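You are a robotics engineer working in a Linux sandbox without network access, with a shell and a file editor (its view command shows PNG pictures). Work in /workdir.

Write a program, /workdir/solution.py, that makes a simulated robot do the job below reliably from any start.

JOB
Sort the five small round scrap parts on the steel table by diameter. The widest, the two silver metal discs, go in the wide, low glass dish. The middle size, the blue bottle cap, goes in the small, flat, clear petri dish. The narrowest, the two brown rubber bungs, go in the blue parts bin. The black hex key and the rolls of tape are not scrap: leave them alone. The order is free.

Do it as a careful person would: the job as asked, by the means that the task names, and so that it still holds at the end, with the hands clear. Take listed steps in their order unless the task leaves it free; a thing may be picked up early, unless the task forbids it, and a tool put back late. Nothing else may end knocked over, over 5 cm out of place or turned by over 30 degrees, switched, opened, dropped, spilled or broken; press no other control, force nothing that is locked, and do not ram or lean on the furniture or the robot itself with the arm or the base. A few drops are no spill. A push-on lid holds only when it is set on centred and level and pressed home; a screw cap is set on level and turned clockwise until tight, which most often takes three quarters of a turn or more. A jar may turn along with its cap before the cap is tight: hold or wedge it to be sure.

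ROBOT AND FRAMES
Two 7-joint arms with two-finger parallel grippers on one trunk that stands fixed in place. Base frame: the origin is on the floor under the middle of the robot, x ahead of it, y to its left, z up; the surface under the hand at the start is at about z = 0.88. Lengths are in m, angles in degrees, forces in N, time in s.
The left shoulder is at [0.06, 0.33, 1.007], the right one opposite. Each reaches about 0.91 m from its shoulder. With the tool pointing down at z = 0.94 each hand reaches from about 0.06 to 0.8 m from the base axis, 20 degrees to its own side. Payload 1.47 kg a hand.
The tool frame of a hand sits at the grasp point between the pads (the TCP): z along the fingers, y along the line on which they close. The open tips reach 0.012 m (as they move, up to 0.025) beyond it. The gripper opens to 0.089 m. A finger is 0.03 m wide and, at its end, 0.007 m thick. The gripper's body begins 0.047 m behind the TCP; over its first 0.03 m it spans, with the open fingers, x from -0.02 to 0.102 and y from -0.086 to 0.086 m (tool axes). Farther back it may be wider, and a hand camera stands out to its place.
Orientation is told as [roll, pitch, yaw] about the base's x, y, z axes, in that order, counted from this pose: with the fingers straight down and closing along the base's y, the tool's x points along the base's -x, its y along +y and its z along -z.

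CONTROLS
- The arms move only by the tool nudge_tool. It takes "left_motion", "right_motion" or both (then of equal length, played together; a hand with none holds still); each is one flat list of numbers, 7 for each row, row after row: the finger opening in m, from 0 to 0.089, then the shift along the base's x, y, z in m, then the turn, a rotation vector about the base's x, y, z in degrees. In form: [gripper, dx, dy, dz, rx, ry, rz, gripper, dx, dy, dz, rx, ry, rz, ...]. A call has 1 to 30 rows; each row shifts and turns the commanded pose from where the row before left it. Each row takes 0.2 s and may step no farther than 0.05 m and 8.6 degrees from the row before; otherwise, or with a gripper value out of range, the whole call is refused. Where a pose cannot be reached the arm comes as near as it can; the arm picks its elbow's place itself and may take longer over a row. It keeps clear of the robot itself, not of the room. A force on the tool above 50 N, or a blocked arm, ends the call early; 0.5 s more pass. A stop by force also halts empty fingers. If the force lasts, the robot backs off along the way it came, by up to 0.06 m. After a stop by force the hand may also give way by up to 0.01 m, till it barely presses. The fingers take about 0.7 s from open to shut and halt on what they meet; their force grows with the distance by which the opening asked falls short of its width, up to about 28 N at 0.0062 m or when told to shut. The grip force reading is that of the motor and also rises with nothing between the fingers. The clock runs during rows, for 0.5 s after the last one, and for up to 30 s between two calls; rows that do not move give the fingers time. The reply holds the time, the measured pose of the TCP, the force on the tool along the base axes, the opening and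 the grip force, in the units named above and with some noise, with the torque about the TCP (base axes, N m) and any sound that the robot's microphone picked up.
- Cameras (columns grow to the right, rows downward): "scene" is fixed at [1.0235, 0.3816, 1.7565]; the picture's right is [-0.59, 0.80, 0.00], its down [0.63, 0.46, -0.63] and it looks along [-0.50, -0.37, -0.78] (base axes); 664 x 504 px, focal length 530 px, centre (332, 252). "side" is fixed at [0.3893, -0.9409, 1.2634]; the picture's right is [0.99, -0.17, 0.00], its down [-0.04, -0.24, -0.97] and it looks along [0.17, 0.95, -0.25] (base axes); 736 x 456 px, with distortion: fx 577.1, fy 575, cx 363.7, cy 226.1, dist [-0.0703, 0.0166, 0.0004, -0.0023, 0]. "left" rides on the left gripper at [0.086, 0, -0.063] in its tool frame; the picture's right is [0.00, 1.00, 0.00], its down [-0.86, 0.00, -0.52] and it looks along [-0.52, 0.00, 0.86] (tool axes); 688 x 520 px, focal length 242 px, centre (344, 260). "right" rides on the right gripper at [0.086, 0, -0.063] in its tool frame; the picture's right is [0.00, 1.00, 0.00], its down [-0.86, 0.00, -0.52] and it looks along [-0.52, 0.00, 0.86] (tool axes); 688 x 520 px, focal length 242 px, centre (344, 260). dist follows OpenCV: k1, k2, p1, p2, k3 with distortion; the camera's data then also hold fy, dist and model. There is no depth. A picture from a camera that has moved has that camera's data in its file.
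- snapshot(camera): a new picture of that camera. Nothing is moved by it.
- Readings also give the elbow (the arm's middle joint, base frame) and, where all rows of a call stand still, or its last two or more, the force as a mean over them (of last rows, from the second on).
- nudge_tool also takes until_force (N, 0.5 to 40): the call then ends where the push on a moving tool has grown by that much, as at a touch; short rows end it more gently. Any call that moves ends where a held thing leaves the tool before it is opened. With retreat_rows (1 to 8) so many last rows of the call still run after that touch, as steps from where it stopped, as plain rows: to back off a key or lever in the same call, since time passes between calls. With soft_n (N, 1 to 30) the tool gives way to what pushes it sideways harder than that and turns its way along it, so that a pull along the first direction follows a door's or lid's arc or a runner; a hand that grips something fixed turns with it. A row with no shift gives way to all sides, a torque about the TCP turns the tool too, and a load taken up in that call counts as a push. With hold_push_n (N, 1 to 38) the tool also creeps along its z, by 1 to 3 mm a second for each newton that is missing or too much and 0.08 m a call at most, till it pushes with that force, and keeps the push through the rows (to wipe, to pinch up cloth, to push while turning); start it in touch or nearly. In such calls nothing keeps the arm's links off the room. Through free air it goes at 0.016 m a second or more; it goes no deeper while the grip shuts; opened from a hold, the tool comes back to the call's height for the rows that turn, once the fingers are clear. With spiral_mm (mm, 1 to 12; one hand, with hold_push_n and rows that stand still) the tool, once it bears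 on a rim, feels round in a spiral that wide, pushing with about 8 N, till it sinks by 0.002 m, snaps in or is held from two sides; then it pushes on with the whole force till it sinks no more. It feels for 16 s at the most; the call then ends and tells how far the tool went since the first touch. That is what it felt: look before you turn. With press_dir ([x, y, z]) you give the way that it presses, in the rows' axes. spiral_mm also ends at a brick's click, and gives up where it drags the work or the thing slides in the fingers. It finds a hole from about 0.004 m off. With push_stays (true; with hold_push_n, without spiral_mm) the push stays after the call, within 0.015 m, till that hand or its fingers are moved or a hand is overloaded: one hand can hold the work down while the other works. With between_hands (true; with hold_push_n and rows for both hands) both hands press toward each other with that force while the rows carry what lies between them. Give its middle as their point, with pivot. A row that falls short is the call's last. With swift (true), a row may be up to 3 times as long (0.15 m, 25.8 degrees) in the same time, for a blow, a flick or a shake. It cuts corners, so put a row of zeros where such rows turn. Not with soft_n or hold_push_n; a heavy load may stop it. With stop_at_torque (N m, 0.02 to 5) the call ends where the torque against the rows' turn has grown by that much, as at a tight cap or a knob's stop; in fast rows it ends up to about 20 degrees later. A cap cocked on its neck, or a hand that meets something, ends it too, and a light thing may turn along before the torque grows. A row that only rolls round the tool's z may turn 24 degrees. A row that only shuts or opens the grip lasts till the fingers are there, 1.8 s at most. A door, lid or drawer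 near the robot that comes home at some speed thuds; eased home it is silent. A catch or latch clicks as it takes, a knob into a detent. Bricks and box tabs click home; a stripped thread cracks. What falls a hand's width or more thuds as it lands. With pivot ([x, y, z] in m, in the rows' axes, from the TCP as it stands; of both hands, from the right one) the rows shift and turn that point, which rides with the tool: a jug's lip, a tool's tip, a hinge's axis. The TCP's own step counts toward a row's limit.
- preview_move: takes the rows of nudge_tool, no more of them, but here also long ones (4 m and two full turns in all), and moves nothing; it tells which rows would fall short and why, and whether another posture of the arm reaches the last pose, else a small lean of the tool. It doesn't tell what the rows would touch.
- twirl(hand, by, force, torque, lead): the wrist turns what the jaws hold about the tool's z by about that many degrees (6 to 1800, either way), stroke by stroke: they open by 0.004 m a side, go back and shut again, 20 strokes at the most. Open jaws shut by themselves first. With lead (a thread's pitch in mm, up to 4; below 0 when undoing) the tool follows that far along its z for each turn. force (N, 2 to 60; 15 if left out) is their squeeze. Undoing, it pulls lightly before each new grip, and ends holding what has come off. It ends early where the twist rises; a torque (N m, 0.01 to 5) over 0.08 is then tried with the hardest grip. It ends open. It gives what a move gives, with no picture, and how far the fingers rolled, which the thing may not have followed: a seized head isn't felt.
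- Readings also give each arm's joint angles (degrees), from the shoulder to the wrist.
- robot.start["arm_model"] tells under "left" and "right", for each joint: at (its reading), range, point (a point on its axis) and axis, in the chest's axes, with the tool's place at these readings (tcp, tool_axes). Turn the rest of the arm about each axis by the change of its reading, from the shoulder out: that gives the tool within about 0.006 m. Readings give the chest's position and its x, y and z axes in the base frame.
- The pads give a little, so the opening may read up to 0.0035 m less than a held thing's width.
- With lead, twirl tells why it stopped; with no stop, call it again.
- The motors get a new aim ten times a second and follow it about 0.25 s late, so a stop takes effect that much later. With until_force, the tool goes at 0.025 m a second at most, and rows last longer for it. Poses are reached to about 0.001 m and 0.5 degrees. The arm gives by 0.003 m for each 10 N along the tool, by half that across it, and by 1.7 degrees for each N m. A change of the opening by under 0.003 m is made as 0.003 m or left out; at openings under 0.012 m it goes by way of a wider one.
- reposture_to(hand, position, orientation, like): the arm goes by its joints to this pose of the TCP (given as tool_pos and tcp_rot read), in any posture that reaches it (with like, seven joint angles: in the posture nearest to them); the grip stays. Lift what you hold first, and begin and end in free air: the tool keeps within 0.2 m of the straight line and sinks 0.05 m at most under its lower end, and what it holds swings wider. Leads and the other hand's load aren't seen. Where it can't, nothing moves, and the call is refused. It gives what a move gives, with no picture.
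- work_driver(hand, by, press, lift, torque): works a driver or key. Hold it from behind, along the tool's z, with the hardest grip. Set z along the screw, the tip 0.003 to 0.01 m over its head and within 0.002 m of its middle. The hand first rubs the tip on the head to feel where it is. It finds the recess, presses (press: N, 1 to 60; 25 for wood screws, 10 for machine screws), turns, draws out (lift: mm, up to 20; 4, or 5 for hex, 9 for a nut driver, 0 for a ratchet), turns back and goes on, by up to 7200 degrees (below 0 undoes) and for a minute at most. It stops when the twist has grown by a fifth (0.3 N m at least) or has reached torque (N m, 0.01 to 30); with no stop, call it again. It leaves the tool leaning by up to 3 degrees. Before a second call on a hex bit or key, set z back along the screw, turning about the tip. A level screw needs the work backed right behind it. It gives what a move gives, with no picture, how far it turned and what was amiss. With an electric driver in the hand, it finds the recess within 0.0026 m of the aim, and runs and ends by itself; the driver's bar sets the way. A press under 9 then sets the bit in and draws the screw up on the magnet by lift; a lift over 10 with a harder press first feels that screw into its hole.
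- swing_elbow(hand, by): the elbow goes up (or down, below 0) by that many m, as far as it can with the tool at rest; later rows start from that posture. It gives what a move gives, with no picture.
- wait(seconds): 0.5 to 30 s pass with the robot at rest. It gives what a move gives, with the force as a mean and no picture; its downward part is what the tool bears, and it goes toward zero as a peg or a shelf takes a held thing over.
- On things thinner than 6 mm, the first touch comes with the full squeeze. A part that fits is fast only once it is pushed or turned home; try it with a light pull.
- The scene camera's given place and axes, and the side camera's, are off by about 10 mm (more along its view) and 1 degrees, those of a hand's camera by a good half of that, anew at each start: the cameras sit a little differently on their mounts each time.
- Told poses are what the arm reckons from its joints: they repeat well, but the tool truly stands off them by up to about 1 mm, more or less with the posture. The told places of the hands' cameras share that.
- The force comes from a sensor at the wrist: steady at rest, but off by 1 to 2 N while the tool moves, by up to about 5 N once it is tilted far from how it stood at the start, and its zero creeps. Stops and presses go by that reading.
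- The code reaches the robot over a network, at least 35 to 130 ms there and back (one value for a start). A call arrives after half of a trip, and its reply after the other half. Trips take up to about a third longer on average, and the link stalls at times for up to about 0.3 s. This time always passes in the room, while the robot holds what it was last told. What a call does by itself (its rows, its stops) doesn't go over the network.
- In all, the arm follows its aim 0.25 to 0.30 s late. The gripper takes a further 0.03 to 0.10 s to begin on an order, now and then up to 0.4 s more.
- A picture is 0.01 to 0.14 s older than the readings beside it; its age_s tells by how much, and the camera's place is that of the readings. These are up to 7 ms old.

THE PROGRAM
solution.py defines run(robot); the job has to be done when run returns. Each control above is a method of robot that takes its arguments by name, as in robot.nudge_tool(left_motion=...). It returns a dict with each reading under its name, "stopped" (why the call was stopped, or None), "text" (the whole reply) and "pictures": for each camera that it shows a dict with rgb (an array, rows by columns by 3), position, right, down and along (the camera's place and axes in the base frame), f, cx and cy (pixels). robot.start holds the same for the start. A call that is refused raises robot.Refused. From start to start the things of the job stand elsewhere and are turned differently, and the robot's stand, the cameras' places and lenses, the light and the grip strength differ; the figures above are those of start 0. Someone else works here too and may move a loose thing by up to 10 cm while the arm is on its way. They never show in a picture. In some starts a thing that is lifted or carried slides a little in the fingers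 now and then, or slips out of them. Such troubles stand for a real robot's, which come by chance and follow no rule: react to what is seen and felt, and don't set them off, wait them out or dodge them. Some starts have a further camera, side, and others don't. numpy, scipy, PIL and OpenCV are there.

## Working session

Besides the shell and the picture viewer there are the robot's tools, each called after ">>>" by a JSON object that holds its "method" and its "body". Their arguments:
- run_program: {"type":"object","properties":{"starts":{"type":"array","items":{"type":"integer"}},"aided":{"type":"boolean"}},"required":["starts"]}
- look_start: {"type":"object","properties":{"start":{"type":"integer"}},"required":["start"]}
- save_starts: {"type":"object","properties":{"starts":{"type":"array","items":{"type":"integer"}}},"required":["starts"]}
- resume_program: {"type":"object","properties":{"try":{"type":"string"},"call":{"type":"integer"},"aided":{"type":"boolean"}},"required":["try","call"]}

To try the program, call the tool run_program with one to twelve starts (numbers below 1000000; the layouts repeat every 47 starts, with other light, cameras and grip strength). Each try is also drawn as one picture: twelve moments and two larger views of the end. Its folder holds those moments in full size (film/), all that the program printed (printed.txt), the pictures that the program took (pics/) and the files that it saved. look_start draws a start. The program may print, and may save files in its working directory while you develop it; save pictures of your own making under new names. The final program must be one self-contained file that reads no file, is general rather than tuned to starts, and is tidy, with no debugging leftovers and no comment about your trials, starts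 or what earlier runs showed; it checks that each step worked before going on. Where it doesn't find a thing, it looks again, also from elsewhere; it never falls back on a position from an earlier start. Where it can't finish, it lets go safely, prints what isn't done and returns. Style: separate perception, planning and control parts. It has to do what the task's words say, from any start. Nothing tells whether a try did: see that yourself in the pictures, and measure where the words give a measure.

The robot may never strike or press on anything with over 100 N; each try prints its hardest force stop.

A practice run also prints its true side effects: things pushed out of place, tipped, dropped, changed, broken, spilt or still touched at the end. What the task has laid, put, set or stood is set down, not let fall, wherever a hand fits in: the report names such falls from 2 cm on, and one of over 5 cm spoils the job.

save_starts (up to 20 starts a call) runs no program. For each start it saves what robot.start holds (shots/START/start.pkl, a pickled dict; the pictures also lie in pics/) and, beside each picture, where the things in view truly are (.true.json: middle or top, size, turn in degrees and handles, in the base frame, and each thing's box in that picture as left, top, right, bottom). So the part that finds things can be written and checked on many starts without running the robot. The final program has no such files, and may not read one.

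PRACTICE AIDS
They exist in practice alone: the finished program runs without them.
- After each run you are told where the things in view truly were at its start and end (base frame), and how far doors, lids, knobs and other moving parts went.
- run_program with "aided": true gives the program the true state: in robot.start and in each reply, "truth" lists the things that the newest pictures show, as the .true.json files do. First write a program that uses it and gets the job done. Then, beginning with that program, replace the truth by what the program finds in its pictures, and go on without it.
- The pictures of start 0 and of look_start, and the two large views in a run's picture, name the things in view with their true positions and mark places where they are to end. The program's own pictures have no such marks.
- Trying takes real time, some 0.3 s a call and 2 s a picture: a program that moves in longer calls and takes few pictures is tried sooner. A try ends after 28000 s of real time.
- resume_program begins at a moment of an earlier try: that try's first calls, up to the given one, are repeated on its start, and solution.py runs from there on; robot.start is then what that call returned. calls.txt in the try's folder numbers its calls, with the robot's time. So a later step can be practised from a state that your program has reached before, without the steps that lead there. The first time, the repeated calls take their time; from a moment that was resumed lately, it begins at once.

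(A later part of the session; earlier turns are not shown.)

>>> {"method": "run_program", "body": {"starts": [65,7,8,10,11,12,13,14,66,49], "aided": true}}

```text
start 65: the program ran to its end; ended at 207 s after 107 calls; force stops 0; side effects: none; picture: runs/014_start65/film.png
truly, at the start (base frame, m): blank flange middle [0.35, 0.67, 0.89], turned 0.0 degrees; crystallising dish middle [0.32, 0.475, 0.922], turned 0.0 degrees; blank flange middle [0.533, 0.512, 0.89], turned -128.0 degrees; cap middle [0.43, 0.31, 0.893], turned 0.0 degrees; petri dish middle [0.611, 0.27, 0.887], turned -129.0 degrees; rubber bung middle [0.347, 0.314, 0.895], turned -124.0 degrees; parts bin middle [0.698, 0.522, 0.942], turned 0.0 degrees; rubber bung middle [0.864, 0.102, 0.895], turned -123.0 degrees; lab wipes box middle [0.104, 0.667, 1.051], turned -11.0 degrees; grey spray bottle trigger middle [0.053, 0.829, 1.135], turned to -0.0 degrees (shut 0.0, open 20.0); grey spray bottle middle [0.024, 0.834, 1.035], turned -10.0 degrees
truly, at the end (base frame, m): blank flange middle [0.31, 0.449, 0.894], turned -16.0 degrees; crystallising dish middle [0.32, 0.475, 0.922], turned 0.0 degrees; blank flange middle [0.325, 0.516, 0.894], turned -101.0 degrees; cap middle [0.613, 0.27, 0.897], turned -1.0 degrees; petri dish middle [0.612, 0.27, 0.887], turned -129.0 degrees; rubber bung middle [0.735, 0.568, 0.899], turned -68.0 degrees; parts bin middle [0.698, 0.522, 0.942], turned 0.0 degrees; rubber bung middle [0.718, 0.485, 0.899], turned -94.0 degrees; unplugged jacket plug middle [0.365, -0.55, 1.269], turned 0.0 degrees
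truly, parts that move: grey spray bottle trigger turns from 0 (shut) to 20 (open) degrees: -0 at the start, -0 to -0 on the way, -0 at the end; yellow spray bottle trigger turns from 0 (shut) to 20 (open) degrees: -0 at the start, -0 to -0 on the way, -0 at the end
All five parts are sorted.
calls 107 t 207 cpu 34 take 5 swing 2

start 7: the program ran to its end; ended at 250 s after 131 calls; force stops 0; side effects: none; picture: runs/014_start7/film.png
truly, at the start (base frame, m): blank flange middle [0.65, 0.227, 0.89], turned -45.0 degrees; crystallising dish middle [0.491, 0.109, 0.922], turned -45.0 degrees; blank flange middle [0.659, 0.054, 0.89], turned 25.0 degrees; cap middle [0.453, -0.085, 0.893], turned -45.0 degrees; petri dish middle [0.482, -0.208, 0.887], turned 48.0 degrees; rubber bung middle [0.523, -0.052, 0.895], turned -118.0 degrees; parts bin middle [0.851, 0.026, 0.942], turned -34.0 degrees; rubber bung middle [0.597, -0.222, 0.895], turned -152.0 degrees; lab wipes box middle [0.474, 0.398, 1.051], turned -56.0 degrees
truly, at the end (base frame, m): blank flange middle [0.463, 0.1, 0.894], turned -45.0 degrees; crystallising dish middle [0.491, 0.109, 0.922], turned -45.0 degrees; blank flange middle [0.52, 0.138, 0.894], turned 69.0 degrees; cap middle [0.483, -0.209, 0.897], turned -51.0 degrees; petri dish middle [0.482, -0.209, 0.887], turned 48.0 degrees; rubber bung middle [0.858, 0.068, 0.899], turned 23.0 degrees; parts bin middle [0.851, 0.022, 0.942], turned -35.0 degrees; rubber bung middle [0.876, 0.007, 0.899], turned 178.0 degrees; grey spray bottle trigger middle [0.552, 0.549, 1.135], turned to -0.0 degrees (shut 0.0, open 20.0); lab wipes box middle [0.474, 0.398, 1.051], turned -56.0 degrees
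truly, parts that move: grey spray bottle trigger turns from 0 (shut) to 20 (open) degrees: -0 at the start, -0 to -0 on the way, -0 at the end
All five parts are sorted.
calls 131 t 249 cpu 53 take 5 slide_bin 2 look_closely 1 swing 1

start 8: the program ran to its end; ended at 253 s after 135 calls; force stops 0; side effects: none; picture: runs/014_start8/film.png
truly, at the start (base frame, m): blank flange middle [0.65, 0.297, 0.89], turned -45.0 degrees; crystallising dish middle [0.491, 0.18, 0.922], turned -45.0 degrees; blank flange middle [0.694, 0.198, 0.89], turned 15.0 degrees; cap middle [0.453, -0.014, 0.893], turned -45.0 degrees; petri dish middle [0.525, -0.101, 0.887], turned -115.0 degrees; rubber bung middle [0.585, -0.022, 0.895], turned 0.0 degrees; parts bin middle [0.875, 0.013, 0.942], turned -159.0 degrees; rubber bung middle [0.459, -0.247, 0.895], turned 82.0 degrees
truly, at the end (base frame, m): blank flange middle [0.472, 0.202, 0.894], turned -61.0 degrees; crystallising dish middle [0.491, 0.18, 0.922], turned -45.0 degrees; blank flange middle [0.501, 0.138, 0.894], turned -28.0 degrees; cap middle [0.527, -0.102, 0.897], turned -44.0 degrees; petri dish middle [0.526, -0.101, 0.887], turned -115.0 degrees; rubber bung middle [0.892, 0.068, 0.899], turned 50.0 degrees; parts bin middle [0.875, 0.016, 0.942], turned -158.0 degrees; rubber bung middle [0.904, 0.012, 0.899], turned 141.0 degrees; lab wipes box middle [0.474, 0.469, 1.051], turned -56.0 degrees; grey spray bottle trigger middle [0.552, 0.62, 1.135], turned to -0.0 degrees (shut 0.0, open 20.0); yellow spray bottle trigger middle [0.673, -0.647, 1.185], turned to -0.0 degrees (shut 0.0, open 20.0)
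truly, parts that move: grey spray bottle trigger turns from 0 (shut) to 20 (open) degrees: -0 at the start, -0 to -0 on the way, -0 at the end; yellow spray bottle trigger turns from 0 (shut) to 20 (open) degrees: -0 at the start, -0 to -0 on the way, -0 at the end
Trouble: the bung slipped out of the fingers.
All five parts are sorted.
calls 135 t 253 cpu 55 take 5 slide_bin 2 recover 1 swing 3

start 10: the program ran to its end; ended at 227 s after 123 calls; force stops 0; side effects: none; picture: runs/014_start10/film.png
truly, at the start (base frame, m): blank flange middle [0.65, 0.227, 0.89], turned -45.0 degrees; crystallising dish middle [0.491, 0.109, 0.922], turned -45.0 degrees; blank flange middle [0.708, 0.143, 0.89], turned -170.0 degrees; cap middle [0.453, -0.085, 0.893], turned -45.0 degrees; petri dish middle [0.514, -0.177, 0.887], turned -64.0 degrees; rubber bung middle [0.605, 0.023, 0.895], turned -13.0 degrees; parts bin middle [0.817, -0.142, 0.942], turned 112.0 degrees; rubber bung middle [0.59, -0.363, 0.895], turned 62.0 degrees; lab wipes box middle [0.474, 0.398, 1.051], turned -56.0 degrees
truly, at the end (base frame, m): blank flange middle [0.501, 0.143, 0.894], turned -133.0 degrees; crystallising dish middle [0.491, 0.109, 0.922], turned -45.0 degrees; blank flange middle [0.508, 0.076, 0.894], turned 174.0 degrees; cap middle [0.514, -0.178, 0.897], turned -42.0 degrees; petri dish middle [0.515, -0.177, 0.887], turned -64.0 degrees; rubber bung middle [0.906, -0.123, 0.901], turned 121.0 degrees; parts bin middle [0.817, -0.142, 0.942], turned 112.0 degrees; rubber bung middle [0.855, -0.143, 0.899], turned -6.0 degrees; grey spray bottle trigger middle [0.552, 0.549, 1.135], turned to -0.0 degrees (shut 0.0, open 20.0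); lab wipes box middle [0.474, 0.398, 1.051], turned -56.0 degrees
truly, parts that move: grey spray bottle trigger turns from 0 (shut) to 20 (open) degrees: -0 at the start, -0 to -0 on the way, -0 at the end; yellow spray bottle trigger turns from 0 (shut) to 20 (open) degrees: -0 at the start, -0 to -0 on the way, -0 at the end
Trouble: the bung slipped out of the fingers.
Trouble: the bung doesn't show where it was set down.
All five parts are sorted.
calls 123 t 227 cpu 43 take 6 look_closely 1 recover 2 swing 2

start 11: the program ran to its end; ended at 309 s after 156 calls; force stops 0; side effects: none; picture: runs/014_start11/film.png
truly, at the start (base frame, m): blank flange middle [0.686, 0.191, 0.89], turned -45.0 degrees; crystallising dish middle [0.483, 0.09, 0.922], turned -141.0 degrees; blank flange middle [0.692, -0.14, 0.89], turned -43.0 degrees; cap middle [0.488, -0.12, 0.893], turned -45.0 degrees; petri dish middle [0.557, -0.414, 0.887], turned -121.0 degrees; rubber bung middle [0.607, -0.095, 0.895], turned 102.0 degrees; parts bin middle [0.825, -0.073, 0.942], turned 39.0 degrees; rubber bung middle [0.657, -0.508, 0.895], turned 12.0 degrees; grey spray bottle trigger middle [0.588, 0.514, 1.135], turned to -0.0 degrees (shut 0.0, open 20.0); grey spray bottle middle [0.571, 0.537, 1.035], turned -55.0 degrees; lab wipes box middle [0.51, 0.363, 1.051], turned -56.0 degrees; large glass jar middle [0.546, 0.749, 0.885], turned -45.0 degrees
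truly, at the end (base frame, m): blank flange middle [0.46, 0.09, 0.894], turned -67.0 degrees; crystallising dish middle [0.483, 0.09, 0.922], turned -141.0 degrees; blank flange middle [0.526, 0.104, 0.894], turned 3.0 degrees; cap middle [0.559, -0.414, 0.897], turned -80.0 degrees; petri dish middle [0.558, -0.415, 0.887], turned -120.0 degrees; rubber bung middle [0.835, -0.131, 0.899], turned 41.0 degrees; parts bin middle [0.823, -0.069, 0.942], turned 40.0 degrees; rubber bung middle [0.85, -0.058, 0.899], turned -126.0 degrees; grey spray bottle trigger middle [0.588, 0.514, 1.135], turned to -0.0 degrees (shut 0.0, open 20.0); lab wipes box middle [0.51, 0.363, 1.051], turned -56.0 degrees
truly, parts that move: grey spray bottle trigger turns from 0 (shut) to 20 (open) degrees: -0 at the start, -0 to -0 on the way, -0 at the end; yellow spray bottle trigger turns from 0 (shut) to 20 (open) degrees: -0 at the start, -0 to -0 on the way, -0 at the end
All five parts are sorted.
calls 156 t 309 cpu 60 take 5 slide_bin 2 look_closely 2 swing 4

start 12: the program ran to its end; ended at 298 s after 149 calls; force stops 0; side effects: none; picture: runs/014_start12/film.png
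truly, at the start (base frame, m): blank flange middle [0.65, 0.227, 0.89], turned -45.0 degrees; crystallising dish middle [0.431, 0.136, 0.922], turned -142.0 degrees; blank flange middle [0.891, 0.177, 0.89], turned 65.0 degrees; cap middle [0.453, -0.085, 0.893], turned -45.0 degrees; petri dish middle [0.472, -0.219, 0.887], turned -37.0 degrees; rubber bung middle [0.622, -0.133, 0.895], turned 146.0 degrees; parts bin middle [0.878, -0.102, 0.942], turned -34.0 degrees; rubber bung middle [0.726, -0.197, 0.895], turned -17.0 degrees; lab wipes box middle [0.474, 0.398, 1.051], turned -56.0 degrees
truly, at the end (base frame, m): blank flange middle [0.479, 0.148, 0.894], turned -86.0 degrees; crystallising dish middle [0.431, 0.136, 0.922], turned -142.0 degrees; blank flange middle [0.442, 0.087, 0.894], turned -3.0 degrees; cap middle [0.474, -0.219, 0.897], turned -54.0 degrees; petri dish middle [0.473, -0.219, 0.887], turned -37.0 degrees; rubber bung middle [0.901, -0.119, 0.899], turned 150.0 degrees; parts bin middle [0.875, -0.105, 0.942], turned -35.0 degrees; rubber bung middle [0.88, -0.065, 0.899], turned 58.0 degrees; grey spray bottle trigger middle [0.552, 0.549, 1.135], turned to -0.0 degrees (shut 0.0, open 20.0); lab wipes box middle [0.474, 0.398, 1.051], turned -56.0 degrees
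truly, parts that move: grey spray bottle trigger turns from 0 (shut) to 20 (open) degrees: -0 at the start, -0 to -0 on the way, -0 at the end
All five parts are sorted.
calls 149 t 297 cpu 52 take 5 slide_bin 2 swing 5

start 13: the program ran to its end; ended at 283 s after 155 calls; force stops 0; side effects: none; picture: runs/014_start13/film.png
truly, at the start (base frame, m): blank flange middle [0.686, 0.262, 0.89], turned -45.0 degrees; crystallising dish middle [0.48, 0.176, 0.922], turned -139.0 degrees; blank flange middle [0.897, 0.116, 0.89], turned 180.0 degrees; cap middle [0.488, -0.049, 0.893], turned -45.0 degrees; petri dish middle [0.507, -0.163, 0.887], turned -119.0 degrees; rubber bung middle [0.654, 0.076, 0.895], turned -86.0 degrees; parts bin middle [0.735, -0.041, 0.942], turned -38.0 degrees; rubber bung middle [0.525, -0.289, 0.895], turned 162.0 degrees; lab wipes box middle [0.51, 0.433, 1.051], turned -56.0 degrees
truly, at the end (base frame, m): blank flange middle [0.453, 0.181, 0.894], turned -36.0 degrees; crystallising dish middle [0.48, 0.176, 0.922], turned -139.0 degrees; blank flange middle [0.514, 0.214, 0.894], turned -114.0 degrees; cap middle [0.508, -0.164, 0.897], turned -63.0 degrees; petri dish middle [0.508, -0.163, 0.887], turned -119.0 degrees; rubber bung middle [0.716, -0.025, 0.899], turned 19.0 degrees; parts bin middle [0.735, -0.041, 0.942], turned -38.0 degrees; rubber bung middle [0.763, -0.057, 0.899], turned 107.0 degrees; lab wipes box middle [0.51, 0.433, 1.051], turned -56.0 degrees; grey spray bottle trigger middle [0.588, 0.585, 1.135], turned to -0.0 degrees (shut 0.0, open 20.0)
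truly, parts that move: grey spray bottle trigger turns from 0 (shut) to 20 (open) degrees: -0 at the start, -0 to -0 on the way, -0 at the end; yellow spray bottle trigger turns from 0 (shut) to 20 (open) degrees: -0 at the start, -0 to -0 on the way, -0 at the end
Trouble: the fingers closed to 0 mm on the disc.
Trouble: no hand can get at the disc.
Trouble: no hand can get at the disc.
Trouble: no hand can get at the disc.
Trouble: no hand can get at the disc.
All five parts are sorted.
calls 155 t 282 cpu 68 take 6 hand_over 4 look_closely 4 recover 5 swing 4

start 14: the program ran to its end; ended at 288 s after 143 calls; force stops 0; side effects: none; picture: runs/014_start14/film.png
truly, at the start (base frame, m): blank flange middle [0.651, 0.226, 0.89], turned -45.0 degrees; crystallising dish middle [0.491, 0.109, 0.922], turned -45.0 degrees; blank flange middle [0.764, 0.109, 0.89], turned 29.0 degrees; cap middle [0.453, -0.085, 0.893], turned -45.0 degrees; petri dish middle [0.556, -0.184, 0.887], turned 28.0 degrees; rubber bung middle [0.404, -0.033, 0.895], turned 121.0 degrees; parts bin middle [0.858, -0.078, 0.942], turned 12.0 degrees; rubber bung middle [0.612, -0.273, 0.895], turned -83.0 degrees; lab wipes box middle [0.475, 0.398, 1.051], turned -56.0 degrees
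truly, at the end (base frame, m): blank flange middle [0.462, 0.153, 0.894], turned 9.0 degrees; crystallising dish middle [0.491, 0.109, 0.922], turned -45.0 degrees; blank flange middle [0.529, 0.13, 0.894], turned 84.0 degrees; cap middle [0.558, -0.183, 0.897], turned -44.0 degrees; petri dish middle [0.556, -0.184, 0.887], turned 28.0 degrees; rubber bung middle [0.839, -0.107, 0.899], turned 19.0 degrees; parts bin middle [0.856, -0.082, 0.942], turned 11.0 degrees; grey spray bottle trigger middle [0.553, 0.549, 1.135], turned to -0.0 degrees (shut 0.0, open 20.0); lab wipes box middle [0.475, 0.398, 1.051], turned -56.0 degrees
truly, parts that move: grey spray bottle trigger turns from 0 (shut) to 20 (open) degrees: -0 at the start, -0 to -0 on the way, -0 at the end
All five parts are sorted.
calls 143 t 288 cpu 55 take 5 slide_bin 2 swing 5

start 66: the program ran to its end; ended at 232 s after 125 calls; force stops 0; side effects: none; picture: runs/014_start66/film.png
truly, at the start (base frame, m): blank flange middle [0.651, 0.156, 0.89], turned -45.0 degrees; crystallising dish middle [0.523, 0.066, 0.922], turned 139.0 degrees; blank flange middle [0.861, 0.083, 0.89], turned -48.0 degrees; cap middle [0.453, -0.156, 0.893], turned -45.0 degrees; petri dish middle [0.477, -0.284, 0.887], turned -3.0 degrees; rubber bung middle [0.572, -0.125, 0.895], turned 153.0 degrees; parts bin middle [0.805, -0.17, 0.942], turned 9.0 degrees; rubber bung middle [0.58, -0.543, 0.895], turned 114.0 degrees; lab wipes box middle [0.475, 0.327, 1.051], turned -56.0 degrees; grey spray bottle trigger middle [0.553, 0.478, 1.135], turned to -0.0 degrees (shut 0.0, open 20.0)
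truly, at the end (base frame, m): blank flange middle [0.447, 0.086, 0.894], turned 6.0 degrees; crystallising dish middle [0.472, 0.115, 0.922], turned 139.0 degrees; blank flange middle [0.509, 0.118, 0.894], turned -20.0 degrees; cap middle [0.478, -0.283, 0.897], turned -60.0 degrees; petri dish middle [0.477, -0.284, 0.887], turned -3.0 degrees; rubber bung middle [0.806, -0.194, 0.899], turned 128.0 degrees; parts bin middle [0.805, -0.17, 0.942], turned 9.0 degrees; rubber bung middle [0.813, -0.243, 0.899], turned 150.0 degrees; grey spray bottle trigger middle [0.553, 0.478, 1.135], turned to -0.0 degrees (shut 0.0, open 20.0); lab wipes box middle [0.475, 0.327, 1.051], turned -56.0 degrees
truly, parts that move: grey spray bottle trigger turns from 0 (shut) to 20 (open) degrees: -0 at the start, -0 to -0 on the way, -0 at the end; yellow spray bottle trigger turns from 0 (shut) to 20 (open) degrees: -0 at the start, -0 to -0 on the way, -0 at the end
All five parts are sorted.
calls 125 t 231 cpu 40 take 5 swing 6

start 49: the program ran to its end; ended at 244 s after 131 calls; force stops 0; side effects: none; picture: runs/014_start49/film.png
truly, at the start (base frame, m): blank flange middle [0.686, 0.191, 0.89], turned -45.0 degrees; crystallising dish middle [0.527, 0.074, 0.922], turned -45.0 degrees; blank flange middle [0.722, 0.029, 0.89], turned -3.0 degrees; cap middle [0.488, -0.12, 0.893], turned -45.0 degrees; petri dish middle [0.621, -0.27, 0.887], turned -78.0 degrees; rubber bung middle [0.632, -0.069, 0.895], turned -92.0 degrees; parts bin middle [0.804, -0.125, 0.942], turned -26.0 degrees; rubber bung middle [0.525, -0.343, 0.895], turned 55.0 degrees; grey spray bottle trigger middle [0.588, 0.514, 1.135], turned to -0.0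 degrees (shut 0.0, open 20.0); grey spray bottle middle [0.571, 0.537, 1.035], turned -55.0 degrees; lab wipes box middle [0.51, 0.363, 1.051], turned -56.0 degrees; large glass jar middle [0.546, 0.749, 0.885], turned -45.0 degrees; tall glass jar middle [0.819, 0.491, 0.975], turned -45.0 degrees
truly, at the end (base frame, m): blank flange middle [0.534, 0.038, 0.894], turned -101.0 degrees; crystallising dish middle [0.527, 0.074, 0.922], turned -45.0 degrees; blank flange middle [0.563, 0.103, 0.894], turned 24.0 degrees; cap middle [0.622, -0.268, 0.897], turned -64.0 degrees; petri dish middle [0.621, -0.27, 0.887], turned -78.0 degrees; rubber bung middle [0.851, -0.066, 0.899], turned -115.0 degrees; parts bin middle [0.804, -0.125, 0.942], turned -26.0 degrees; rubber bung middle [0.832, -0.153, 0.899], turned 68.0 degrees; grey spray bottle trigger middle [0.588, 0.514, 1.135], turned to -0.0 degrees (shut 0.0, open 20.0); lab wipes box middle [0.51, 0.363, 1.051], turned -56.0 degrees
truly, parts that move: grey spray bottle trigger turns from 0 (shut) to 20 (open) degrees: -0 at the start, -0 to -0 on the way, -0 at the end
Trouble: the fingers closed to 0 mm on the disc.
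All five parts are sorted.
calls 131 t 244 cpu 46 take 6 recover 1 swing 3
```

```bash
cd /workdir; ls; ls dev dev/src; wc -l dev/src/* solution.py; ls -d tries/* 2>/dev/null | tail -30
```

```text
dev
pics
runs
shots
solution.py
start0
view
dev:
_built.py
_truth.py
build.py
cal.pkl
cc.py
common.py
e1.py
ed.py
fake.py
fk.sh
kin.py
lay.py
logs.py
maps.py
mk.py
ov.py
p1.py
p2.py
p3.py
p3r.py
p3v.py
p4.py
p5.py
p6.py
par.sh
pcal.py
pdev.py
pet.py
pet2.py
pet3.py
probe_head.py
rec.py
rp.py
sing.py
src
src_bak1
src_bak2
src_bak3
stub.py
t1.py
t10.py
t11.py
t12.py
t13.py
t14.py
t15.py
t2.py
t3.py
t4.py
t5.py
t6.py
t7.py
t8.py
t9.py
tbin.py
tbin2.py
tbin3.py
tlay.py
tplan.py

dev/src:
00_base.py
10_perception.py
20_planning.py
30_control.py
   213 dev/src/00_base.py
   642 dev/src/10_perception.py
   742 dev/src/20_planning.py
   536 dev/src/30_control.py
  2193 solution.py
  4326 total
```

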